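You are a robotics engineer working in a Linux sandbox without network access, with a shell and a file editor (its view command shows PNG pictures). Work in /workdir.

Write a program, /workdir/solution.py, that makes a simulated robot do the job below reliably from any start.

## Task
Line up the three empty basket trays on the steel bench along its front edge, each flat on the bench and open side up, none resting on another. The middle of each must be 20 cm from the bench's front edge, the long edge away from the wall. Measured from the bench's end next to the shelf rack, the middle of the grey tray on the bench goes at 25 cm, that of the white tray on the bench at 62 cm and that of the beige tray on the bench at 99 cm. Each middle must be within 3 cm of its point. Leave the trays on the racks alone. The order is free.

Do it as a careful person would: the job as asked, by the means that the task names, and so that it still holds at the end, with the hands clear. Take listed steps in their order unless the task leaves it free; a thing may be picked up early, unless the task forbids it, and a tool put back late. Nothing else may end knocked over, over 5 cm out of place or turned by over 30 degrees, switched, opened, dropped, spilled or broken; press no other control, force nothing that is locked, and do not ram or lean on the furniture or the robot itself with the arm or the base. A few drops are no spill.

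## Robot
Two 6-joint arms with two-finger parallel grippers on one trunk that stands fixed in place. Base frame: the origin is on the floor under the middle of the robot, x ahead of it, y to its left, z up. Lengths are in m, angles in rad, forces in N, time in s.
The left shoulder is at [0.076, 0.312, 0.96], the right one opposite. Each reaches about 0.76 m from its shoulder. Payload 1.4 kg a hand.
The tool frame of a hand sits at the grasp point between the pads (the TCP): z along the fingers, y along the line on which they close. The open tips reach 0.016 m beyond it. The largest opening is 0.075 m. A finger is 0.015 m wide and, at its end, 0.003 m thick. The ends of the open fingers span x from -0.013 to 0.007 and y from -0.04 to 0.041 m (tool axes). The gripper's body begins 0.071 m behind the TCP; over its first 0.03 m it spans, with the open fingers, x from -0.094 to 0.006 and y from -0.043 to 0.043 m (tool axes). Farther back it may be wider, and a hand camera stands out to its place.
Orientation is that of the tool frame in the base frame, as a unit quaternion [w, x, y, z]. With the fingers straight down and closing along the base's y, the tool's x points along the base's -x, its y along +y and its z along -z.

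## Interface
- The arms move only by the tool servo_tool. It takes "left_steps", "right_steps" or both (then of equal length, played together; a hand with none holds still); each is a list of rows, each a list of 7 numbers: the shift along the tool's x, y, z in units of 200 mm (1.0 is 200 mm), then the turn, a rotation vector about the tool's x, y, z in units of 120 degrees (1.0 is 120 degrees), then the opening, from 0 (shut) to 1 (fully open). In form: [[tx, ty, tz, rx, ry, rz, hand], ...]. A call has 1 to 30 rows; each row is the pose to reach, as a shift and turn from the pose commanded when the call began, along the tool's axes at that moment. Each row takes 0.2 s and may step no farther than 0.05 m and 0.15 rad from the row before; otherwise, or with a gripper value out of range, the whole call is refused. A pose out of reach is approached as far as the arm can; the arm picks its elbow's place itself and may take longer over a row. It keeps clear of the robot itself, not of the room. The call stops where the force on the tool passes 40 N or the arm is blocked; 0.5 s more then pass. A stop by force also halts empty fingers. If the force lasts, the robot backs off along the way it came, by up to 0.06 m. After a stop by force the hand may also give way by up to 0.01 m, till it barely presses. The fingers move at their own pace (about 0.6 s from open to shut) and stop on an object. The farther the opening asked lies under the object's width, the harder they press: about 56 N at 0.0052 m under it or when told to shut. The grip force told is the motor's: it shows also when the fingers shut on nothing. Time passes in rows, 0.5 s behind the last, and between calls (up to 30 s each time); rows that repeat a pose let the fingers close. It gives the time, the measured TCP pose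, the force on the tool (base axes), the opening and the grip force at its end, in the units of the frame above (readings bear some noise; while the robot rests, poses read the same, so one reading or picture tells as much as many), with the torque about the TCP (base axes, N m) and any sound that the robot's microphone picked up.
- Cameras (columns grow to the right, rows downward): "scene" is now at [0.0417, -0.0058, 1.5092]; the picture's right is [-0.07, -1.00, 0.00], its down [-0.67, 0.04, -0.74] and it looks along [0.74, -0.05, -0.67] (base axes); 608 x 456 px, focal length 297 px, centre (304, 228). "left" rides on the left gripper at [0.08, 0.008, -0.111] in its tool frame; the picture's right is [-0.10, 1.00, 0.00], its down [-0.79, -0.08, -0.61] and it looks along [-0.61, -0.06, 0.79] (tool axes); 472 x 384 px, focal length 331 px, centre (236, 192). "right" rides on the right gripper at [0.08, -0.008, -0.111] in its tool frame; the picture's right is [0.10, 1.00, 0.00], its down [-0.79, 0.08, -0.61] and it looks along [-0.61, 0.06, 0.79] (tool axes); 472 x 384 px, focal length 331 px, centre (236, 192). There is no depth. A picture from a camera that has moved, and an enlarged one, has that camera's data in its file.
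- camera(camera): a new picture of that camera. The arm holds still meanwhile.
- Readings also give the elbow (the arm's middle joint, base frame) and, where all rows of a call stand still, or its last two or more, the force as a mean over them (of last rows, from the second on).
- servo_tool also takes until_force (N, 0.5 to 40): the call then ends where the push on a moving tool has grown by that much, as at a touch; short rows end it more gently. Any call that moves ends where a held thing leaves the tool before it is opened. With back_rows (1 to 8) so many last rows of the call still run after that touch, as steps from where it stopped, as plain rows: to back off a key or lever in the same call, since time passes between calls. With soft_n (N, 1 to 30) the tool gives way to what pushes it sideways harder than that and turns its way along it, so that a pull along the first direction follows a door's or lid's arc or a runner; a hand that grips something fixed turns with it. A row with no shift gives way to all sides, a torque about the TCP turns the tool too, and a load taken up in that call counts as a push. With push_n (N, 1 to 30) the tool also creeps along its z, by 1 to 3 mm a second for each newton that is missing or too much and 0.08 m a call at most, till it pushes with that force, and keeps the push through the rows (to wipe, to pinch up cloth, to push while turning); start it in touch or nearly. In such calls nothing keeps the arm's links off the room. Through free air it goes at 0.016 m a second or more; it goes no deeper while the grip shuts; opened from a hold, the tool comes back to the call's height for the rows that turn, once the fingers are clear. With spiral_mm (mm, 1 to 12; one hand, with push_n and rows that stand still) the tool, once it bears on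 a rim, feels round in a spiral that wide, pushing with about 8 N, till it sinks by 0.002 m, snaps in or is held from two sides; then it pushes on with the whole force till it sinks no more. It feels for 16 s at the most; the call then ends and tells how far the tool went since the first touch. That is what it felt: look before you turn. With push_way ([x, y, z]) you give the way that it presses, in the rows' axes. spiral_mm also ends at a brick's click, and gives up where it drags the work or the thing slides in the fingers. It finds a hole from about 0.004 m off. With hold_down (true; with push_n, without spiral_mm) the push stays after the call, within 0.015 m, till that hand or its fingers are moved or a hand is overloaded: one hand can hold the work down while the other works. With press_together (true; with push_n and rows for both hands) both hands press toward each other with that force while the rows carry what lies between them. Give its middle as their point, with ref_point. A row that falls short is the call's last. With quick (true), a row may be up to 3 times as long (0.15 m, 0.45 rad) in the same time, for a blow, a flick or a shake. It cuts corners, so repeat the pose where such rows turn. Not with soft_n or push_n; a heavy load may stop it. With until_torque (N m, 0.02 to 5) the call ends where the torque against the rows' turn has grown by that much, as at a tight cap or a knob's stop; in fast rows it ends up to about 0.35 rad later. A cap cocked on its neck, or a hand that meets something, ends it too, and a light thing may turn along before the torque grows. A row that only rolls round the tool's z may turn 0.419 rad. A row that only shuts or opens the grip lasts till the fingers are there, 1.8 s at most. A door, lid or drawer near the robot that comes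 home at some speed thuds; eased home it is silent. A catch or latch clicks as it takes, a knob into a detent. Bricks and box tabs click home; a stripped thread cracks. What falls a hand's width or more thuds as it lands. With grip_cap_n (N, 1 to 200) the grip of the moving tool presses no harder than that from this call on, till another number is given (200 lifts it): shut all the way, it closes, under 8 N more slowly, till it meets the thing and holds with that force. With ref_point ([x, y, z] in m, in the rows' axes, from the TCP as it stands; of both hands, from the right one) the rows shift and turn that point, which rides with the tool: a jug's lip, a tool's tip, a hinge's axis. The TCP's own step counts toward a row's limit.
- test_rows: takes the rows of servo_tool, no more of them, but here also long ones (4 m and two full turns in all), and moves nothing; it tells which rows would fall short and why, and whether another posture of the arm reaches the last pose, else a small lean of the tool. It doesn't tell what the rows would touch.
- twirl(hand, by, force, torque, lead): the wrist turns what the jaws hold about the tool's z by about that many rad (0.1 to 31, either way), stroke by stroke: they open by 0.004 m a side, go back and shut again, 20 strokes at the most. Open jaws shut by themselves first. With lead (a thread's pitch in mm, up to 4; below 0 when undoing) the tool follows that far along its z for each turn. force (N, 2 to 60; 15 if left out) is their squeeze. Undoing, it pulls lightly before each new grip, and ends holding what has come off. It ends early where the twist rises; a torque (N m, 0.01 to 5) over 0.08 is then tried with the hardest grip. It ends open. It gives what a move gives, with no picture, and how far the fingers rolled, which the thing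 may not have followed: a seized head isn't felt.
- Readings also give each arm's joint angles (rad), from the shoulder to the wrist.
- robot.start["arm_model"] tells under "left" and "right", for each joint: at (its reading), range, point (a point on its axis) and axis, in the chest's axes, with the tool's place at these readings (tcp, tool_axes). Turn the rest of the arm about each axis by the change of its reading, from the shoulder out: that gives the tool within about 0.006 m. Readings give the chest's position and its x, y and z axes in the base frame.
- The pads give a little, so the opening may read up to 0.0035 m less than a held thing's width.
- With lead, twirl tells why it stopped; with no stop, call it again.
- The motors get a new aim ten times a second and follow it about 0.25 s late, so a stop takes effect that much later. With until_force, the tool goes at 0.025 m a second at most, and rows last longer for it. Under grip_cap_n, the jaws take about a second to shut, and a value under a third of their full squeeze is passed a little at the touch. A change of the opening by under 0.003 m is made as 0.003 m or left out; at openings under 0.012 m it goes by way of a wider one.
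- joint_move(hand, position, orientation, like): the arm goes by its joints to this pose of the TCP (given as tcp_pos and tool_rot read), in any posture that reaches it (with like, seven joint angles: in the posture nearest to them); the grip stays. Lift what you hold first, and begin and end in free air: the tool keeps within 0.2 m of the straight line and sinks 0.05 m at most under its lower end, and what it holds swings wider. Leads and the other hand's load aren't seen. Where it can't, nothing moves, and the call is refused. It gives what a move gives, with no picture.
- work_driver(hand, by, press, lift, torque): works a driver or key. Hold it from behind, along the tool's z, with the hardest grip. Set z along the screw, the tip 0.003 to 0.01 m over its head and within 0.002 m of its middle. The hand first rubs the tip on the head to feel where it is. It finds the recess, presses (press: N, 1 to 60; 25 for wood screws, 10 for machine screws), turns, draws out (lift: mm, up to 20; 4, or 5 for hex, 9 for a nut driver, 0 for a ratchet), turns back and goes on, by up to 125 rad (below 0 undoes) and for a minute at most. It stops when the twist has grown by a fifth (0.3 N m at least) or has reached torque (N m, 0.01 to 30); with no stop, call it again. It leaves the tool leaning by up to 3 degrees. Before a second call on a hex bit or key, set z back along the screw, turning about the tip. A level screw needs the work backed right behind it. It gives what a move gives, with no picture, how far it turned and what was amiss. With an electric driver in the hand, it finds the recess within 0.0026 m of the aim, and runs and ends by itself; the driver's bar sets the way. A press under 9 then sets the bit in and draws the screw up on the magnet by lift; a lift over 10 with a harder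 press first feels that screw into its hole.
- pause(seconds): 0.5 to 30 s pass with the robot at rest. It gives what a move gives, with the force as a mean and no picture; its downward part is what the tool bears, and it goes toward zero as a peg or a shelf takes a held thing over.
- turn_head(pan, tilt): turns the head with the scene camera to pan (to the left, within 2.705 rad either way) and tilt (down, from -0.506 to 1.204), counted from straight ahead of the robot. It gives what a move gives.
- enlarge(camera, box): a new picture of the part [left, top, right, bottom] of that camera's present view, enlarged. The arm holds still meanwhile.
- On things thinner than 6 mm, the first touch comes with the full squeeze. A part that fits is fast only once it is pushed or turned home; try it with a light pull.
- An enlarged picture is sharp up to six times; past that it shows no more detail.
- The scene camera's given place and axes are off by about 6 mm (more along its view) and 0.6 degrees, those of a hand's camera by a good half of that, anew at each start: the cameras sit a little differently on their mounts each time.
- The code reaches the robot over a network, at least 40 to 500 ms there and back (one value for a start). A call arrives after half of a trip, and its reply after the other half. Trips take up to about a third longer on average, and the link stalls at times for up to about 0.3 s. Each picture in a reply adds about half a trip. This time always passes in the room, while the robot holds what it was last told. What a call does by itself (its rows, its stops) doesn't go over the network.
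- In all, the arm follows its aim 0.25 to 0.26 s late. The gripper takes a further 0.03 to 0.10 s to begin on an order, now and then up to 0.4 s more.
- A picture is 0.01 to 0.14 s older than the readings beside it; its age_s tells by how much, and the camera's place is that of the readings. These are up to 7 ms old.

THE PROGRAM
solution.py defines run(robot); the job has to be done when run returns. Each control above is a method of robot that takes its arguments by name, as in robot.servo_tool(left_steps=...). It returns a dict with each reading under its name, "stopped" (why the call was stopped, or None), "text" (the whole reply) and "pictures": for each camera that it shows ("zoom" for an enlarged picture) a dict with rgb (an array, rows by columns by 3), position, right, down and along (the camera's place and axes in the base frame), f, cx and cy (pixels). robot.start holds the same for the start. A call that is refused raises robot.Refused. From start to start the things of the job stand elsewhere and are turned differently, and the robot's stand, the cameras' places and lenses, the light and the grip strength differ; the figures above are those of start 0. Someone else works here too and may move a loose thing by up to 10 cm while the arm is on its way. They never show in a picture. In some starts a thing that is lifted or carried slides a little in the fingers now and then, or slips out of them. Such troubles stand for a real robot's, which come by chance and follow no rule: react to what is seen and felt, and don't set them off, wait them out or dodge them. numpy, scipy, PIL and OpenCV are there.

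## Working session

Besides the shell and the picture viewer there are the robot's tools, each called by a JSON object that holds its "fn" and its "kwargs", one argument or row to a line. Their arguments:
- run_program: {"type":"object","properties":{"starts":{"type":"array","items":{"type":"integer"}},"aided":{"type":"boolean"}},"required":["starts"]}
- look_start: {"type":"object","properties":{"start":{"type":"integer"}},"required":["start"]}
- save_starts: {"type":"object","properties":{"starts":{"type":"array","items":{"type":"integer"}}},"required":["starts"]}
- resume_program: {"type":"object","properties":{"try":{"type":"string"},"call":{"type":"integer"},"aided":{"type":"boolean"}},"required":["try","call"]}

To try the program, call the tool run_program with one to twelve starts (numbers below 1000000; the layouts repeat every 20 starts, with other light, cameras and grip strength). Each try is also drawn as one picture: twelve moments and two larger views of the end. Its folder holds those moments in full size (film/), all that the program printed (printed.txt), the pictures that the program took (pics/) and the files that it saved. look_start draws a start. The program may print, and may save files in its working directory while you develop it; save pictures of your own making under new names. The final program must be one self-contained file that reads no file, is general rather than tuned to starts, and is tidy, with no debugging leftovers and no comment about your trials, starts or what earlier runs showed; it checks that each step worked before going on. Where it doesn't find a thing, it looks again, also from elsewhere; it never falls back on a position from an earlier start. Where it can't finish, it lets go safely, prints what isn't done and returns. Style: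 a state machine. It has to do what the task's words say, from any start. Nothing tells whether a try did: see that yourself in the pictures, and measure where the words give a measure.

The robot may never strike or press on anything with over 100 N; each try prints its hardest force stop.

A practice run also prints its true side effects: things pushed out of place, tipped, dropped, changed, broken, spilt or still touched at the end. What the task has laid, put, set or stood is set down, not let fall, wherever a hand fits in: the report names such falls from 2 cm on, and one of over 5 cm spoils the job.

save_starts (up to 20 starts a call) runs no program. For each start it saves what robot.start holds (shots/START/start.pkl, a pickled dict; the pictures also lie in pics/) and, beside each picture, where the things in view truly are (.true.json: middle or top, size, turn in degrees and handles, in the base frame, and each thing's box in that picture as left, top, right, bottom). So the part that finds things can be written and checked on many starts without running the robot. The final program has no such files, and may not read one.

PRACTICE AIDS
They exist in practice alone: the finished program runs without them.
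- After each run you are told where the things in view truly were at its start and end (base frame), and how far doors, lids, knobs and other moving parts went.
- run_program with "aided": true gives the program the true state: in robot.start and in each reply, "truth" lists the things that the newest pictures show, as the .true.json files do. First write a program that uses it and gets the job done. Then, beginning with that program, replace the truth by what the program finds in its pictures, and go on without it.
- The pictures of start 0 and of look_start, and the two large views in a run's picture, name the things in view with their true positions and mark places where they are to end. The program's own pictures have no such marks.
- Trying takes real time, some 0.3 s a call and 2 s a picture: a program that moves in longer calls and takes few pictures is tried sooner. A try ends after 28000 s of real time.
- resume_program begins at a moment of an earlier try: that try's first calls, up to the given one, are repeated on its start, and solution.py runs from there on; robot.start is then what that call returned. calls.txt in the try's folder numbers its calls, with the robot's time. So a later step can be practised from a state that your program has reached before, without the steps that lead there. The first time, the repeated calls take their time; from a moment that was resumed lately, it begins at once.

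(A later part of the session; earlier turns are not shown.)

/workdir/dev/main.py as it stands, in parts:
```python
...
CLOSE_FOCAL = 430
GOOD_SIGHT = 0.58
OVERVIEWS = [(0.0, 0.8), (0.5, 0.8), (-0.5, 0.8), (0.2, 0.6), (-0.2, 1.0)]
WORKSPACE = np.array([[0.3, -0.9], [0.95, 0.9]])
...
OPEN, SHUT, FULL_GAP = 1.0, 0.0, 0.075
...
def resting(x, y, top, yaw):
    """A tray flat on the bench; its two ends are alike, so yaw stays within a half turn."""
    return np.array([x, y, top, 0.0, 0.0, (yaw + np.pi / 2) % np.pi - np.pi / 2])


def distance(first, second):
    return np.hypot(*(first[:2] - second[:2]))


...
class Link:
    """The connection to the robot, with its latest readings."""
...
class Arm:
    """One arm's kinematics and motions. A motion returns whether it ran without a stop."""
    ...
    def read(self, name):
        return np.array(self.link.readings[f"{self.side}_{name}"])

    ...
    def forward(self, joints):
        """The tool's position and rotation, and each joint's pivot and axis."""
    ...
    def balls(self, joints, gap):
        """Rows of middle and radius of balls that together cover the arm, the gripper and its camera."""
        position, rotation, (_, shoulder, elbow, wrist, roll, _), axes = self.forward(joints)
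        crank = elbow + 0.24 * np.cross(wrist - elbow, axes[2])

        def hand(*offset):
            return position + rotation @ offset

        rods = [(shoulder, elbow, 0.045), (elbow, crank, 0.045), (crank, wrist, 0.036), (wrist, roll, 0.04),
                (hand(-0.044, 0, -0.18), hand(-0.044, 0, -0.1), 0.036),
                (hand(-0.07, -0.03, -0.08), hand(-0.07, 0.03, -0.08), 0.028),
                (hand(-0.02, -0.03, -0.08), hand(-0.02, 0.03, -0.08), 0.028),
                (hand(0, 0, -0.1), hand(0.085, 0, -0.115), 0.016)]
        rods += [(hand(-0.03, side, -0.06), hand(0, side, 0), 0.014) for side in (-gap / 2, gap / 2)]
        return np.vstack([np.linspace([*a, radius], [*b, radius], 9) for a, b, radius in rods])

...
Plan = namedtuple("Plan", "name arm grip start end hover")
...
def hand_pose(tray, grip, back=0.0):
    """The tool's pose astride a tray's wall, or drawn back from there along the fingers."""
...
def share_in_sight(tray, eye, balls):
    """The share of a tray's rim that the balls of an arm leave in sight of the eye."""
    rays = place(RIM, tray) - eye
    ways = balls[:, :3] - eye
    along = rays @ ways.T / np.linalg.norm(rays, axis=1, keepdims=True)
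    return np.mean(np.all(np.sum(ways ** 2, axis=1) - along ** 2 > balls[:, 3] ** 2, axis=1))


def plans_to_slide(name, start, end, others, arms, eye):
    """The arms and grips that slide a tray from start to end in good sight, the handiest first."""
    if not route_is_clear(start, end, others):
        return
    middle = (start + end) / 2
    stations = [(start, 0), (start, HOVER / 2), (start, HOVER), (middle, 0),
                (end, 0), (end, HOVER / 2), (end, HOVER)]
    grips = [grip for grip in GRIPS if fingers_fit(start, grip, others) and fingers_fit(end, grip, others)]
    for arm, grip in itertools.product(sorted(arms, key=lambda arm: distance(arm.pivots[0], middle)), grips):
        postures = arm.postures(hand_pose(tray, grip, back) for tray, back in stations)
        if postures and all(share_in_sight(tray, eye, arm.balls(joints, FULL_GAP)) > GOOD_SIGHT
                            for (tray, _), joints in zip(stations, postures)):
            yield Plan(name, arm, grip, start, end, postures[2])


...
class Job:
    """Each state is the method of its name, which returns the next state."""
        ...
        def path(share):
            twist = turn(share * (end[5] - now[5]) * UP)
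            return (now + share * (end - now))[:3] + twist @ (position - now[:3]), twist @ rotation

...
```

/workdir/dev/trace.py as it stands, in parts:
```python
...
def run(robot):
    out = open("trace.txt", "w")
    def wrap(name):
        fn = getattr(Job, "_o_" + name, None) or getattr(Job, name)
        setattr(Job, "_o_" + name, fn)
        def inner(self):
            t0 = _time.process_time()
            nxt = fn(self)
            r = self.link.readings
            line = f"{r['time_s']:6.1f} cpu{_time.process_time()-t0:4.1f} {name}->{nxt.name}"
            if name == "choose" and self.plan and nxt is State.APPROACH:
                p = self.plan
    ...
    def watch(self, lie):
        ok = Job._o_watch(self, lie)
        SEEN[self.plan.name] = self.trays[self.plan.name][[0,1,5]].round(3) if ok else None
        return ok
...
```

```bash
cd /workdir && cat > dev/swing.py <<'E'
import sys,time,pickle; sys.path.insert(0,'.')
import numpy as np, solution as S
class R: pass
r=R(); r.start=pickle.load(open('shots/0/start.pkl','rb')); link=S.Link(r); arms=[S.Arm(link,h) for h in ('left','right')]
eye=np.array(r.start['pictures']['scene']['position'])
np.set_printoptions(precision=3,suppress=True)
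O=((0,.04,.016),(0,-.04,.016),(0.1,0,-0.09),(-0.094,0.043,-0.071),(-0.094,-0.043,-0.071))
for x in (0.48,0.55,0.62,0.68,0.76):
    for y in (0,0.1,0.3,0.5,0.6):
        st=S.resting(x,y,0.94,0); en=S.resting(0.573 if x>0.65 else 0.523,y,0.94,0)
        p=next(S.plans_to_slide('a',st,en,[],arms,eye),None)
        if p:
            q=p.hover; L=[]
            for k in np.linspace(0,1,30):
                P,Rr=p.arm.forward(S.PARK+k*(q-S.PARK))[:2]
                for i,o in enumerate(O):
                    w=P+Rr@o
                    if w[0]>0.25: L.append((w[2],k,i,w))
            z,k,i,w=min(L,key=lambda l:l[0])
            print(x,y,p.grip.site,p.grip.flip,round(np.degrees(p.grip.cant)),'low %.3f at %.2f pt %d'%(z,k,i),w,q)
E
python dev/swing.py
```

```text
0.48 0 0 1 12 low 1.046 at 1.00 pt 1 [0.254 0.014 1.046] [ 1.089  0.154  1.331  1.259  1.838 -0.582]
0.48 0.1 0 1 12 low 1.046 at 1.00 pt 1 [0.254 0.114 1.046] [ 0.898 -0.177  1.663  1.217  1.761 -0.761]
0.48 0.3 0 1 0 low 1.048 at 1.00 pt 1 [0.253 0.3   1.048] [ 0.279 -0.472  1.864  1.335  1.685 -1.316]
0.48 0.5 0 -1 0 low 1.048 at 1.00 pt 0 [0.253 0.5   1.048] [-1.008  0.042  1.454  1.406  1.211  0.606]
0.48 0.6 0 -1 12 low 1.046 at 1.00 pt 0 [0.254 0.586 1.046] [-1.089  0.154  1.332  1.259  1.303  0.582]
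0.55 0 0 1 24 low 1.042 at 1.00 pt 1 [0.325 0.028 1.042] [ 0.815  0.084  1.468  0.999  1.568 -0.848]
0.55 0.1 0 1 12 low 1.046 at 1.00 pt 1 [0.324 0.114 1.046] [ 0.71  -0.003  1.51   1.171  1.678 -0.932]
0.55 0.3 0 1 0 low 1.048 at 1.00 pt 1 [0.323 0.3   1.048] [ 0.194 -0.233  1.718  1.234  1.651 -1.394]
0.55 0.5 0 -1 0 low 1.048 at 1.00 pt 0 [0.323 0.5   1.048] [-0.828  0.192  1.289  1.36   1.259  0.79 ]
0.55 0.6 0 -1 12 low 1.046 at 1.00 pt 0 [0.324 0.586 1.046] [-0.919  0.302  1.152  1.254  1.372  0.742]
0.62 0 0 1 24 low 1.042 at 1.00 pt 1 [0.395 0.028 1.042] [ 0.68   0.296  1.212  1.048  1.493 -0.96 ]
0.62 0.1 0 1 12 low 1.046 at 1.00 pt 1 [0.394 0.114 1.046] [ 0.579  0.216  1.267  1.186  1.619 -1.05 ]
0.62 0.3 0 1 0 low 1.048 at 1.00 pt 1 [0.393 0.3   1.048] [ 0.149  0.021  1.494  1.201  1.632 -1.435]
0.62 0.5 0 -1 0 low 1.048 at 1.00 pt 0 [0.393 0.5   1.048] [-0.693  0.407  1.007  1.388  1.302  0.924]
0.62 0.6 0 -1 12 low 1.046 at 1.00 pt 0 [0.394 0.586 1.046] [-0.783  0.53   0.821  1.335  1.43   0.866]
0.68 0 -4 1 24 low 1.038 at 1.00 pt 1 [0.456 0.066 1.038] [ 0.512  0.432  1.034  1.107  1.402 -1.102]
0.68 0.1 0 -1 -10 low 1.047 at 1.00 pt 0 [0.454 0.112 1.047] [0.306 0.316 1.193 1.173 1.528 1.848]
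0.68 0.3 0 1 0 low 1.048 at 1.00 pt 1 [0.453 0.3   1.048] [ 0.124  0.259  1.22   1.236  1.622 -1.458]
0.68 0.5 0 1 -10 low 1.047 at 1.00 pt 1 [0.454 0.488 1.047] [-0.305  0.317  1.192  1.173  1.613 -1.848]
0.68 0.6 0 -1 24 low 1.042 at 1.00 pt 0 [0.455 0.572 1.042] [-0.591  0.538  0.859  1.166  1.697  1.035]
0.76 0 -9 -1 -10 low 1.029 at 1.00 pt 0 [0.534 0.098 1.029] [0.289 0.61  0.851 1.155 1.539 1.824]
0.76 0.1 -9 -1 -10 low 1.033 at 1.00 pt 0 [0.537 0.198 1.033] [0.061 0.659 0.729 1.316 1.422 1.627]
0.76 0.3 4 -1 -10 low 1.043 at 1.00 pt 0 [0.534 0.274 1.043] [-0.11   0.714  0.581  1.437  1.351  1.468]
0.76 0.5 4 -1 24 low 1.035 at 1.00 pt 0 [0.533 0.434 1.035] [-0.233  0.54   0.9    1.126  1.87   1.357]
0.76 0.6 14 -1 -10 low 1.029 at 1.00 pt 0 [0.55  0.448 1.029] [-0.406  0.585  0.892  1.139  1.545  1.835]
```

```bash
cd /workdir && cat dev/main.py dev/trace.py > solution.py && python -c "import solution" && python -m pyflakes dev/main.py 2>/dev/null
```

```text
(no output)
```

{"fn": "run_program", "kwargs": {
  "starts": [3,10,4,5,7,8,11,12],
  "aided": true
}}

```text
start 3: the program ran to its end; ended at 141 s after 71 calls; force stops 0; side effects: none; picture: runs/006_start3/film.png
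truly, at the start (base frame, m): basket tray middle [0.595, 0.328, 0.978], turned 5.0 degrees; stocking bench top top [0.773, -0.327, 0.94], turned -90.0 degrees; basket tray middle [0.58, -0.42, 0.978], turned -5.0 degrees; basket tray middle [0.614, -0.096, 0.978], turned 0.0 degrees
truly, at the end (base frame, m): basket tray middle [0.521, 0.267, 0.978], turned 0.0 degrees; stocking bench top top [0.773, -0.327, 0.94], turned -90.0 degrees; basket tray middle [0.521, -0.469, 0.978], turned 0.0 degrees; basket tray middle [0.531, -0.099, 0.978], turned 0.0 degrees
truly, parts that move: top drawer unit drawer slides from 0 (shut) to 465 (open) mm: 0 at the start, 0 to 0 on the way, 0 at the end
At the white tray, the wall is not held as it should be.
Done: the grey tray is 0.2 cm from its place.
Done: the white tray is 1.1 cm from its place.
Done: the beige tray is 0.2 cm from its place.

start 10: the program ran to its end; ended at 126 s after 67 calls; force stops 0; side effects: none; picture: runs/006_start10/film.png
truly, at the start (base frame, m): basket tray middle [0.582, 0.175, 0.978], turned 5.0 degrees; stocking bench top top [0.773, -0.377, 0.94], turned -90.0 degrees; basket tray middle [0.548, -0.604, 0.978], turned -5.0 degrees; basket tray middle [0.592, -0.162, 0.978], turned 0.0 degrees
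truly, at the end (base frame, m): basket tray middle [0.519, 0.217, 0.978], turned -1.0 degrees; stocking bench top top [0.773, -0.377, 0.94], turned -90.0 degrees; basket tray middle [0.519, -0.517, 0.978], turned -1.0 degrees; basket tray middle [0.516, -0.146, 0.978], turned 1.0 degrees
truly, parts that move: top drawer unit drawer slides from 0 (shut) to 465 (open) mm: 0 at the start, 0 to 0 on the way, 0 at the end
At the white tray, the wall is not held as it should be.
Done: the grey tray is 0.2 cm from its place.
Done: the white tray is 0.5 cm from its place.
Done: the beige tray is 0.1 cm from its place.

start 4: the program ran to its end; ended at 149 s after 71 calls; force stops 0; side effects: none; picture: runs/006_start4/film.png
truly, at the start (base frame, m): basket tray middle [0.609, 0.384, 0.978], turned 5.0 degrees; stocking bench top top [0.773, -0.277, 0.94], turned -90.0 degrees; basket tray middle [0.604, -0.401, 0.978], turned -5.0 degrees; basket tray middle [0.619, -0.059, 0.978], turned 0.0 degrees
truly, at the end (base frame, m): basket tray middle [0.525, 0.319, 0.978], turned 0.0 degrees; stocking bench top top [0.773, -0.277, 0.94], turned -90.0 degrees; basket tray middle [0.523, -0.424, 0.978], turned 1.0 degrees; basket tray middle [0.521, -0.052, 0.978], turned 0.0 degrees
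truly, parts that move: top drawer unit drawer slides from 0 (shut) to 465 (open) mm: 0 at the start, 0 to 0 on the way, 0 at the end
Done: the grey tray is 0.4 cm from its place.
Done: the white tray is 0.1 cm from its place.
Done: the beige tray is 0.2 cm from its place.

start 5: the program ran to its end; ended at 133 s after 71 calls; force stops 0; side effects: none; picture: runs/006_start5/film.png
truly, at the start (base frame, m): basket tray middle [0.561, 0.291, 0.978], turned 5.0 degrees; stocking bench top top [0.773, -0.377, 0.94], turned -90.0 degrees; basket tray middle [0.605, -0.574, 0.978], turned -5.0 degrees; basket tray middle [0.623, -0.138, 0.978], turned 0.0 degrees
truly, at the end (base frame, m): basket tray middle [0.52, 0.221, 0.978], turned 0.0 degrees; stocking bench top top [0.773, -0.377, 0.94], turned -90.0 degrees; basket tray middle [0.518, -0.516, 0.978], turned 0.0 degrees; basket tray middle [0.518, -0.148, 0.978], turned 0.0 degrees
truly, parts that move: top drawer unit drawer slides from 0 (shut) to 465 (open) mm: 0 at the start, 0 to 0 on the way, 0 at the end
Done: the grey tray is 0.3 cm from its place.
Done: the white tray is 0.2 cm from its place.
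Done: the beige tray is 0.3 cm from its place.

start 7: the program ran to its end; ended at 123 s after 71 calls; force stops 0; side effects: none; picture: runs/006_start7/film.png
truly, at the start (base frame, m): basket tray middle [0.56, 0.334, 0.978], turned 5.0 degrees; stocking bench top top [0.773, -0.327, 0.94], turned -90.0 degrees; basket tray middle [0.601, -0.476, 0.978], turned -5.0 degrees; basket tray middle [0.621, -0.097, 0.978], turned 0.0 degrees
truly, at the end (base frame, m): basket tray middle [0.519, 0.268, 0.978], turned 0.0 degrees; stocking bench top top [0.773, -0.327, 0.94], turned -90.0 degrees; basket tray middle [0.517, -0.464, 0.978], turned 1.0 degrees; basket tray middle [0.525, -0.101, 0.978], turned 0.0 degrees
truly, parts that move: top drawer unit drawer slides from 0 (shut) to 465 (open) mm: 0 at the start, 0 to 0 on the way, 0 at the end
At the white tray, the wall is not held as it should be.
Done: the grey tray is 0.1 cm from its place.
Done: the white tray is 0.5 cm from its place.
Done: the beige tray is 0.4 cm from its place.

start 8: the program ran to its end; ended at 130 s after 71 calls; force stops 0; side effects: none; picture: runs/006_start8/film.png
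truly, at the start (base frame, m): basket tray middle [0.601, 0.332, 0.978], turned 5.0 degrees; stocking bench top top [0.773, -0.327, 0.94], turned -90.0 degrees; basket tray middle [0.618, -0.52, 0.978], turned -5.0 degrees; basket tray middle [0.614, -0.091, 0.978], turned 0.0 degrees
truly, at the end (base frame, m): basket tray middle [0.517, 0.267, 0.978], turned 0.0 degrees; stocking bench top top [0.773, -0.327, 0.94], turned -90.0 degrees; basket tray middle [0.521, -0.468, 0.978], turned 0.0 degrees; basket tray middle [0.531, -0.097, 0.978], turned 1.0 degrees
truly, parts that move: top drawer unit drawer slides from 0 (shut) to 465 (open) mm: 0 at the start, 0 to 0 on the way, 0 at the end
At the white tray, the wall is not held as it should be.
Done: the grey tray is 0.4 cm from its place.
Done: the white tray is 1.1 cm from its place.
Done: the beige tray is 0.0 cm from its place.

start 11: the program ran to its end; ended at 137 s after 71 calls; force stops 0; side effects: none; picture: runs/006_start11/film.png
truly, at the start (base frame, m): basket tray middle [0.568, 0.377, 0.978], turned 5.0 degrees; stocking bench top top [0.773, -0.277, 0.94], turned -90.0 degrees; basket tray middle [0.593, -0.473, 0.978], turned -5.0 degrees; basket tray middle [0.626, -0.061, 0.978], turned 0.0 degrees; top drawer unit drawer middle [0.575, 0.12, 0.753], slid to 0.0 (shut 0.0, open 0.465)
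truly, at the end (base frame, m): basket tray middle [0.519, 0.32, 0.978], turned 0.0 degrees; stocking bench top top [0.773, -0.277, 0.94], turned -90.0 degrees; basket tray middle [0.522, -0.42, 0.978], turned 1.0 degrees; basket tray middle [0.526, -0.05, 0.978], turned 0.0 degrees
truly, parts that move: top drawer unit drawer slides from 0 (shut) to 465 (open) mm: 0 at the start, 0 to 0 on the way, 0 at the end
At the white tray, the wall is not held as it should be.
Done: the grey tray is 0.2 cm from its place.
Done: the white tray is 0.6 cm from its place.
Done: the beige tray is 0.2 cm from its place.

start 12: the program ran to its end; ended at 128 s after 73 calls; force stops 0; side effects: none; picture: runs/006_start12/film.png
truly, at the start (base frame, m): basket tray middle [0.597, 0.316, 0.978], turned 5.0 degrees; stocking bench top top [0.773, -0.327, 0.94], turned -90.0 degrees; basket tray middle [0.601, -0.554, 0.978], turned -5.0 degrees; basket tray middle [0.618, -0.108, 0.978], turned 0.0 degrees
truly, at the end (base frame, m): basket tray middle [0.519, 0.267, 0.978], turned 0.0 degrees; stocking bench top top [0.773, -0.327, 0.94], turned -90.0 degrees; basket tray middle [0.52, -0.464, 0.978], turned 0.0 degrees; basket tray middle [0.529, -0.1, 0.978], turned 1.0 degrees
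truly, parts that move: top drawer unit drawer slides from 0 (shut) to 465 (open) mm: 0 at the start, 0 to 0 on the way, 0 at the end
At the white tray, the wall is not held as it should be.
Done: the grey tray is 0.2 cm from its place.
Done: the white tray is 0.9 cm from its place.
Done: the beige tray is 0.3 cm from its place.
```

```bash
cd /workdir && for s in 3 10 8; do echo == $s; grep -n -A12 "APPROACH white" runs/006_start$s/trace.txt | cut -c1-220 | head -9; done; cat runs/006_start3/calls.txt | cut -c1-100 | sed -n 36,56p
```

```text
== 3
16:  53.9 cpu 0.0 choose->APPROACH white right site 0 flip -1 lean 16 cant 12 [ 0.617 -0.1   -0.003] -> [ 0.524 -0.103 -0.002]
17-  65.0 cpu 0.0 approach->AIM tcp [ 0.419 -0.121  1.069] lean 24.1 F [-3.2 -3.2 -4.2] gap 0.0747 TRUE [0.614, -0.096, 0.978] yaw 0.0 tilt 0 [0.94, 1.016]
18-  65.0 cpu 0.2 aim->REACH_IN tcp [ 0.419 -0.121  1.069] lean 24.1 F [-3.2 -3.2 -4.2] gap 0.0747 seen [ 0.617 -0.1   -0.003] TRUE [0.614, -0.096, 0.978] yaw 0.0 tilt 0 [0.94, 1.016]
19-  69.7 cpu 0.0 reach_in->PINCH tcp [ 0.443 -0.098  0.998] lean 16.4 F [-1.8  0.5  0.3] gap 0.0747 TRUE [0.614, -0.096, 0.978] yaw 0.0 tilt 0 [0.94, 1.016]
20-  71.2 cpu 0.0 pinch->SLIDE tcp [ 0.444 -0.098  0.997] lean 16.3 F [-2.1 -1.5  0.5] gap 0.0019 TRUE [0.616, -0.096, 0.978] yaw 0.0 tilt 0 [0.94, 1.016]
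21-  75.2 cpu 0.2 slide->SLIDE tcp [ 0.357 -0.098  0.998] lean 17.2 F [5.  1.8 4.2] gap 0.0019 seen [ 0.619 -0.101 -0.003] TRUE [0.531, -0.099, 0.979] yaw 0.0 tilt 0 [0.94, 1.018]
22-  75.2 cpu 0.2 slide->RELEASE tcp [ 0.357 -0.098  0.998] lean 17.2 F [5.  1.8 4.2] gap 0.0019 seen None TRUE [0.531, -0.099, 0.979] yaw 0.0 tilt 0 [0.94, 1.018]
23-  79.1 cpu 0.0 release->WITHDRAW tcp [ 0.357 -0.099  0.998] lean 17.3 F [ 1.3 -0.7  0.1] gap 0.0747 TRUE [0.531, -0.099, 0.978] yaw 0.0 tilt 0 [0.94, 1.016]
24-  81.3 cpu 0.0 withdraw->STOW tcp [ 0.328 -0.115  1.066] lean 22.7 F [ 0.4 -1.3 -1.7] gap 0.0747 TRUE [0.531, -0.099, 0.978] yaw 0.0 tilt 0 [0.94, 1.016]
== 10
16:  56.2 cpu 0.0 choose->APPROACH white right site 0 flip 1 lean 16 cant -10 [ 0.594 -0.163  0.001] -> [ 0.522 -0.15  -0.   ]
17-  63.6 cpu 0.0 approach->AIM tcp [ 0.398 -0.182  1.078] lean 24.9 F [-1.6 -1.   0.7] gap 0.0749 TRUE [0.592, -0.162, 0.978] yaw 0.0 tilt 0 [0.94, 1.016]
18-  63.6 cpu 0.2 aim->REACH_IN tcp [ 0.398 -0.182  1.078] lean 24.9 F [-1.6 -1.   0.7] gap 0.0749 seen [ 0.594 -0.163  0.002] TRUE [0.592, -0.162, 0.978] yaw 0.0 tilt 0 [0.94, 1.016]
19-  68.7 cpu 0.0 reach_in->PINCH tcp [ 0.421 -0.164  0.998] lean 16.5 F [0.8 0.  2. ] gap 0.0749 TRUE [0.592, -0.162, 0.978] yaw 0.0 tilt 0 [0.94, 1.016]
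20-  70.3 cpu 0.0 pinch->SLIDE tcp [ 0.419 -0.162  0.997] lean 16.1 F [-0.1 -1.2  0.8] gap 0.0014 TRUE [0.593, -0.157, 0.988] yaw 2.0 tilt 4 [0.938, 1.038]
21-  74.3 cpu 0.2 slide->SLIDE tcp [ 0.339 -0.15   0.997] lean 16.5 F [3.4 0.8 3.1] gap 0.0012 seen [ 0.609 -0.158  0.023] TRUE [0.514, -0.146, 0.99] yaw 1.0 tilt 4 [0.938, 1.041]
22-  74.3 cpu 0.2 slide->RELEASE tcp [ 0.339 -0.15   0.997] lean 16.5 F [3.4 0.8 3.1] gap 0.0012 seen None TRUE [0.514, -0.146, 0.99] yaw 1.0 tilt 4 [0.938, 1.041]
23-  77.9 cpu 0.0 release->WITHDRAW tcp [ 0.338 -0.148  0.997] lean 16.5 F [ 0.5 -0.3  0.4] gap 0.0746 TRUE [0.516, -0.146, 0.978] yaw 1.0 tilt 0 [0.94, 1.016]
24-  80.2 cpu 0.0 withdraw->STOW tcp [ 0.313 -0.164  1.073] lean 23.5 F [-0.4 -0.3 -1.5] gap 0.0746 TRUE [0.516, -0.146, 0.978] yaw 1.0 tilt 0 [0.94, 1.016]
== 8
4:  18.2 cpu 0.0 choose->APPROACH white right site 0 flip -1 lean 16 cant 12 [ 0.617 -0.092  0.001] -> [ 0.523 -0.1    0.002]
5-  29.0 cpu 0.0 approach->AIM tcp [ 0.42  -0.115  1.075] lean 24.8 F [-1.6 -1.8 -0.5] gap 0.0751 TRUE [0.614, -0.091, 0.978] yaw 0.0 tilt 0 [0.94, 1.016]
6-  29.0 cpu 0.2 aim->REACH_IN tcp [ 0.42  -0.115  1.075] lean 24.8 F [-1.6 -1.8 -0.5] gap 0.0751 seen [ 0.617 -0.092 -0.   ] TRUE [0.614, -0.091, 0.978] yaw 0.0 tilt 0 [0.94, 1.016]
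7-  33.6 cpu 0.0 reach_in->PINCH tcp [ 0.443 -0.09   0.998] lean 16.0 F [-3.9 -1.5 -1.6] gap 0.0751 TRUE [0.614, -0.091, 0.978] yaw 0.0 tilt 0 [0.94, 1.016]
8-  34.9 cpu 0.0 pinch->SLIDE tcp [ 0.443 -0.09   0.998] lean 16.0 F [-3.6 -1.3 -0.4] gap 0.0019 TRUE [0.617, -0.09, 0.978] yaw 0.0 tilt 0 [0.94, 1.016]
9-  38.6 cpu 0.2 slide->SLIDE tcp [ 0.354 -0.096  0.998] lean 16.9 F [5.  2.5 4.1] gap 0.0019 seen [ 0.62  -0.091  0.008] TRUE [0.531, -0.097, 0.978] yaw 1.0 tilt 0 [0.94, 1.016]
10-  38.6 cpu 0.2 slide->RELEASE tcp [ 0.354 -0.096  0.998] lean 16.9 F [5.  2.5 4.1] gap 0.0019 seen None TRUE [0.531, -0.097, 0.978] yaw 1.0 tilt 0 [0.94, 1.016]
11-  41.9 cpu 0.0 release->WITHDRAW tcp [ 0.35  -0.096  0.995] lean 16.4 F [ 2.4 -0.2  0.4] gap 0.0747 TRUE [0.531, -0.097, 0.978] yaw 1.0 tilt 0 [0.94, 1.016]
12-  44.0 cpu 0.0 withdraw->STOW tcp [ 0.326 -0.115  1.072] lean 23.2 F [ 0.6 -1.5 -3.3] gap 0.0747 TRUE [0.531, -0.097, 0.978] yaw 1.0 tilt 0 [0.94, 1.016]
36 69.7 s servo_tool
37 71.2 s servo_tool
38 71.5 s enlarge
39 75.2 s servo_tool
40 75.5 s enlarge
41 79.1 s servo_tool
42 81.3 s servo_tool
43 88.2 s servo_tool
44 90.2 s servo_tool
45 92.0 s turn_head
46 92.4 s enlarge
47 94.4 s turn_head
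48 94.7 s enlarge
49 96.6 s turn_head
50 97.0 s enlarge
51 99.4 s turn_head
52 106.2 s servo_tool
53 108.0 s servo_tool
54 108.3 s enlarge
55 112.9 s servo_tool
56 114.3 s servo_tool
```

View /workdir/runs/006_start3/film.png

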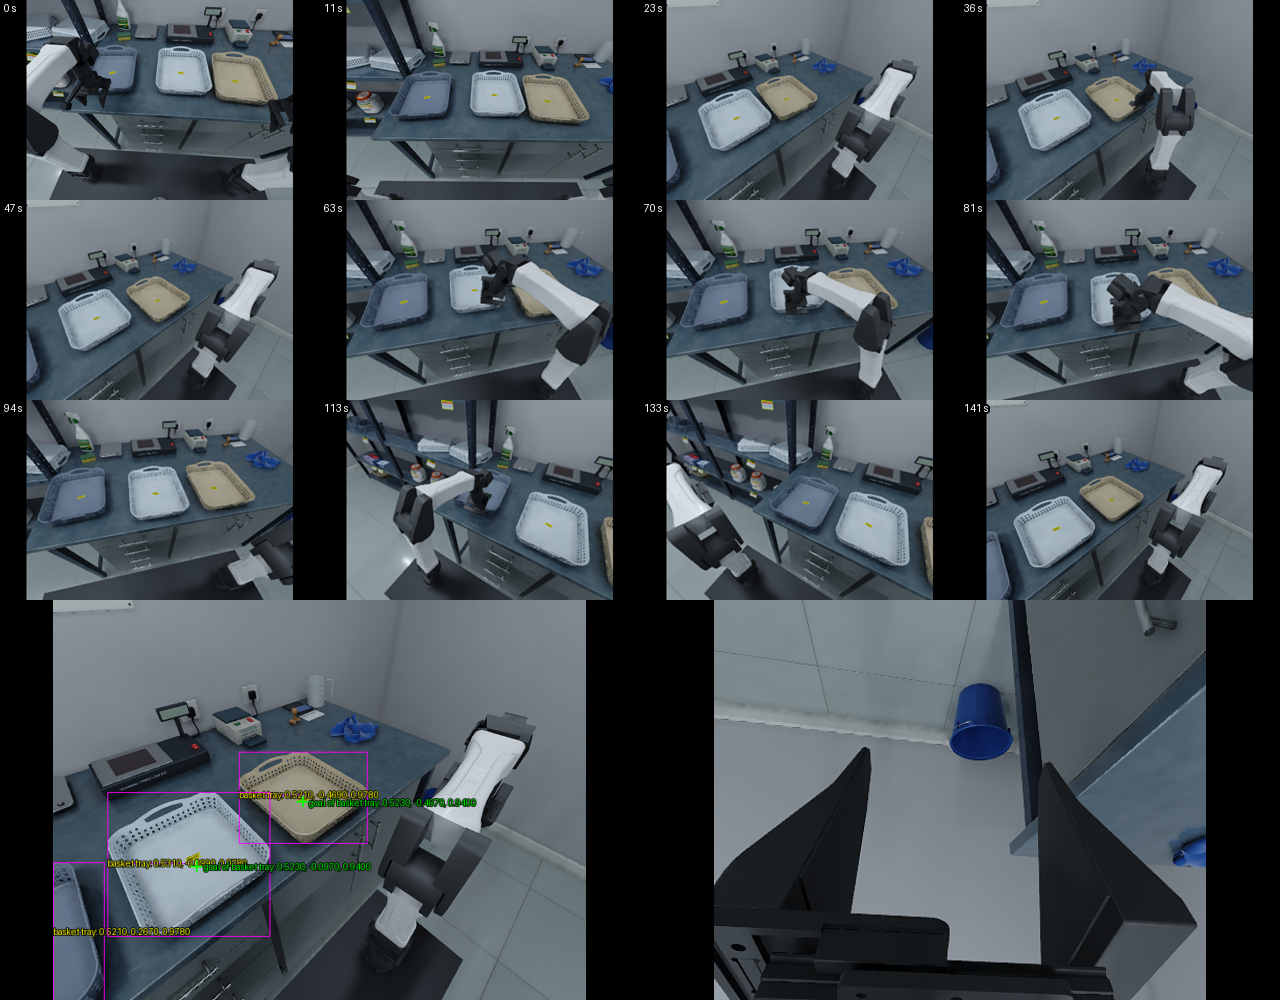

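```bash
cd /workdir && grep -n enlarge runs/006_start10/calls.txt | sed -n 9,16p; python - <<'E'
from PIL import Image
import glob
a=Image.open('runs/006_start3/pics/040_zoom.png'); print(a.size)
print(sorted(glob.glob('runs/006_start10/pics/*zoom.png')))
E
```

```text
27:27 51.7 s enlarge
29:29 54.1 s enlarge
31:31 56.5 s enlarge
34:34 64.0 s enlarge
37:37 70.7 s enlarge
39:39 74.6 s enlarge
44:44 87.7 s enlarge
46:46 90.1 s enlargeTraceback (most recent call last):
  File "<stdin>", line 3, in <module>
    fp = builtins.open(filename, "rb")
FileNotFoundError: [Errno 2] No such file or directory: 'runs/006_start3/pics/040_zoom.png'
```

View /workdir/runs/006_start3/pics/040_zoom.png

```text
The path /workdir/runs/006_start3/pics/040_zoom.png does not exist. Please provide a valid path.
```

```bash
cd /workdir && ls runs/006_start3/pics/*zoom.png runs/006_start10/pics/*zoom.png | xargs -n1 basename | tr '\n' ' '; python - <<'E'
from PIL import Image
import numpy as np
ims=[Image.open(f).convert('RGB') for f in ('runs/006_start3/pics/041_zoom.png','runs/006_start10/pics/040_zoom.png')]
print([i.size for i in ims])
Image.fromarray(np.hstack([np.array(i) for i in ims])).save('dev/pair.png')
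E
```

```text
007_zoom.png 009_zoom.png 012_zoom.png 014_zoom.png 019_zoom.png 023_zoom.png 026_zoom.png 028_zoom.png 035_zoom.png 037_zoom.png 040_zoom.png 044_zoom.png 048_zoom.png 051_zoom.png 058_zoom.png 060_zoom.png 063_zoom.png 066_zoom.png 071_zoom.png 073_zoom.png 076_zoom.png 082_zoom.png 085_zoom.png 087_zoom.png 007_zoom.png 009_zoom.png 012_zoom.png 014_zoom.png 018_zoom.png 022_zoom.png 025_zoom.png 027_zoom.png 034_zoom.png 036_zoom.png 039_zoom.png 044_zoom.png 048_zoom.png 051_zoom.png 059_zoom.png 062_zoom.png 064_zoom.png 069_zoom.png 073_zoom.png 075_zoom.png 078_zoom.png 085_zoom.png 087_zoom.png 090_zoom.png Traceback (most recent call last):
  File "<stdin>", line 3, in <module>
    fp = builtins.open(filename, "rb")
FileNotFoundError: [Errno 2] No such file or directory: 'runs/006_start3/pics/041_zoom.png'
```

```bash
cd /workdir && python - <<'E'
from PIL import Image
import numpy as np
ims=[Image.open(f).convert('RGB').resize((608,456)) for f in ('runs/006_start3/pics/051_zoom.png','runs/006_start10/pics/051_zoom.png')]
Image.fromarray(np.hstack([np.array(i) for i in ims])).save('dev/pair.png')
E
cat runs/006_start3/pics/051_zoom.json; echo; cat runs/006_start10/trace.txt | cut -c1-200 | sed -n 1,3p
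```

```text
{"position": [0.0358, -0.0158, 1.5013], "right": [-0.1903, -0.9817, 0.0], "down": [-0.723, 0.1401, -0.6765], "along": [0.6641, -0.1287, -0.7364], "f": 429.7, "cx": 304.0, "cy": 228.0, "age_s": 0.051}
   9.2 cpu 0.0 stow->SURVEY
  18.0 cpu 0.7 survey->MEASURE_BENCH top 0.9395 {'grey': [0.584, 0.176, 0.088], 'white': [0.594, -0.163, 0.0], 'beige': [0.55, -0.607, -0.088]}
  20.3 cpu 0.0 measure_bench->CHOOSE {'grey': [0.522, 0.22, -0.0], 'white': [0.522, -0.15, -0.0], 'beige': [0.522, -0.52, -0.0]}
```

View /workdir/dev/pair.png

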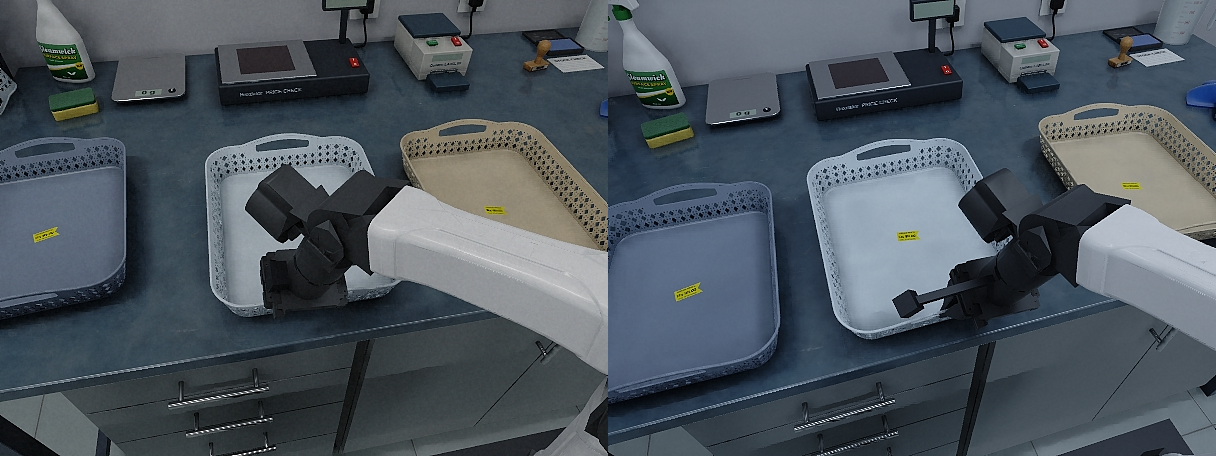

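```bash
cd /workdir && python - <<'E'
p='/workdir/dev/main.py'
s=open(p).read()
s=s.replace('''        crank = elbow + 0.24 * np.cross(wrist - elbow, axes[2])
''','''        crank = elbow + 0.24 * np.cross(wrist - elbow, axes[2])
        motor = roll + axes[4] * (axes[4] @ (roll - wrist))
''')
s=s.replace('''                (hand(-0.044, 0, -0.18), hand(-0.044, 0, -0.1), 0.036),
''','''                (roll, motor, 0.04), (hand(-0.044, 0, -0.18), hand(-0.044, 0, -0.1), 0.036),
''')
open(p,'w').write(s)
p='/workdir/dev/trace.py'
s=open(p).read()
s=s.replace('''        ok = Job._o_watch(self, lie)
''','''        before = {k: v.copy() for k, v in self.trays.items()}
        ok = Job._o_watch(self, lie)
        r = self.link.readings
        pic = dict(r["pictures"]["zoom"]); pic["rgb"] = np.asarray(pic["rgb"], np.uint8)
        WATCHES.append(dict(pic=pic, lie=lie.name, ok=ok, name=self.plan.name, before=before, mount=self.mount, top=self.top,
                            truth=r.get("truth"), readings={k: v for k, v in r.items() if k not in ("pictures", "truth", "text")}))
        import pickle
        pickle.dump(WATCHES, open("watches.pkl", "wb"))
''')
s=s.replace('''    out = open("trace.txt", "w")
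''','''    out = open("trace.txt", "w")
    WATCHES = []
''')
open(p,'w').write(s)
E
cat dev/main.py dev/trace.py > solution.py && python dev/reach.py
```

```text
[0.09402444 0.57899044 1.10072714]
0.42 l  -4  1 16  12 | l  -4  1 16   0 | l   0 -1 16 -10 | l   0  1 16   0 | l   0  1 16 -10 | l   0 -1 16  12 | l   0 -1 16  12 | l   0 -1 16  24 |
0.48 l  -4  1 16  12 | l  -4  1 16   0 | l   0 -1 16   0 | l   0  1 16   0 | l   0  1 16   0 | l   0 -1 16   0 | l   0 -1 16  12 | l   0 -1 16  24 |
0.55 l  -9  1 16   0 | l  -4 -1 16 -10 | l   0 -1 16   0 | l   0  1 16   0 | l   0  1 16   0 | l   0 -1 16   0 | l   0 -1 16  12 | l   0 -1 16  24 |
0.62 l -14  1 16   0 | l  -4 -1 16 -10 | l   0 -1 16   0 | l   0  1 16   0 | l   0  1 16   0 | l   0 -1 16   0 | l   0 -1 16  12 | l   4 -1 16  24 |
0.68 l  -9 -1 16 -10 | l   0 -1 16 -10 | l   0 -1 16   0 | l   0 -1 16   0 | l   0  1 16   0 | l   0  1 16 -10 | l   0 -1 16  24 | l  14 -1 16   0 |
0.73 l  -9 -1 16 -10 | l   0 -1 16 -10 | l   0 -1 16   0 | l   0 -1 16   0 | l   0  1 16   0 | l   0 -1 16  24 | l   4 -1 20  24 |        ----      
0.76 l  -9 -1 20 -10 | l  -9 -1 16 -10 | l   0 -1 16 -10 | l   4 -1 16 -10 | l   0  1 20  12 | l   4 -1 20  24 |        ----              ----      
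0.78        ----       l  -9 -1 20 -10 | l   0 -1 20 -10 | l   4 -1 20   0 |        ----              ----              ----              ----      
lowest 1.0289210420773092 6.098559617996216
```

```bash
cd /workdir && python - <<'E'
p='/workdir/dev/main.py'
s=open(p).read()
s=s.replace('GOOD_SIGHT = 0.58\n','GOOD_SIGHT, POOR_SIGHT = 0.58, 0.4\n')
s=s.replace('''def plans_to_slide(name, start, end, others, arms, eye):
    """The arms and grips that slide a tray from start to end in good sight, the handiest first."""''','''def plans_to_slide(name, start, end, others, arms, eye):
    """The arms and grips that slide a tray from start to end, the handiest in good sight first."""''')
s=s.replace('''    for arm, grip in itertools.product(sorted(arms, key=lambda arm: distance(arm.pivots[0], middle)), grips):
        postures = arm.postures(hand_pose(tray, grip, back) for tray, back in stations)
        if postures and all(share_in_sight(tray, eye, arm.balls(joints, FULL_GAP)) > GOOD_SIGHT
                            for (tray, _), joints in zip(stations, postures)):
            yield Plan(name, arm, grip, start, end, postures[2])
''','''    arms = sorted(arms, key=lambda arm: distance(arm.pivots[0], middle))
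    second_best = []
    for arm, grip in itertools.product(arms, grips):
        postures = arm.postures(hand_pose(tray, grip, back) for tray, back in stations)
        if postures:
            plan = Plan(name, arm, grip, start, end, postures[2])
            sight = min(share_in_sight(tray, eye, arm.balls(joints, FULL_GAP))
                        for (tray, _), joints in zip(stations, postures))
            if sight > GOOD_SIGHT:
                yield plan
            elif sight > POOR_SIGHT:
                second_best.append(plan)
    yield from second_best
''')
open(p,'w').write(s)
E
cat dev/main.py dev/trace.py > solution.py && python dev/reach.py
```

```text
[0.09402444 0.57899044 1.10072714]
0.42 l  -4  1 16  12 | l  -4  1 16   0 | l   0 -1 16 -10 | l   0  1 16   0 | l   0  1 16 -10 | l   0 -1 16  12 | l   0 -1 16  12 | l   0 -1 16  24 |
0.48 l  -4  1 16  12 | l  -4  1 16   0 | l   0 -1 16   0 | l   0  1 16   0 | l   0  1 16   0 | l   0 -1 16   0 | l   0 -1 16  12 | l   0 -1 16  24 |
0.55 l  -9  1 16   0 | l  -4 -1 16 -10 | l   0 -1 16   0 | l   0  1 16   0 | l   0  1 16   0 | l   0 -1 16   0 | l   0 -1 16  12 | l   0 -1 16  24 |
0.62 l -14  1 16   0 | l  -4 -1 16 -10 | l   0 -1 16   0 | l   0  1 16   0 | l   0  1 16   0 | l   0 -1 16   0 | l   0 -1 16  12 | l   4 -1 16  24 |
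0.68 l  -9 -1 16 -10 | l   0 -1 16 -10 | l   0 -1 16   0 | l   0 -1 16   0 | l   0  1 16   0 | l   0  1 16 -10 | l   0 -1 16  24 | l  14 -1 16   0 |
0.73 l  -9 -1 16 -10 | l   0 -1 16 -10 | l   0 -1 16   0 | l   0 -1 16   0 | l   0  1 16   0 | l   0 -1 16  24 | l   4 -1 20  24 |        ----      
0.76 l  -9 -1 20 -10 | l  -9 -1 16 -10 | l   0 -1 16 -10 | l   4 -1 16 -10 | l   0  1 20  12 | l   4 -1 20  24 | l   9  1 20 -10 |        ----      
0.78        ----       l  -9 -1 20 -10 | l   0 -1 20 -10 | l   4 -1 20   0 | l   0  1 20 -10 | l   9 -1 20  24 |        ----              ----      
lowest 1.024211559771142 6.174438953399658
```

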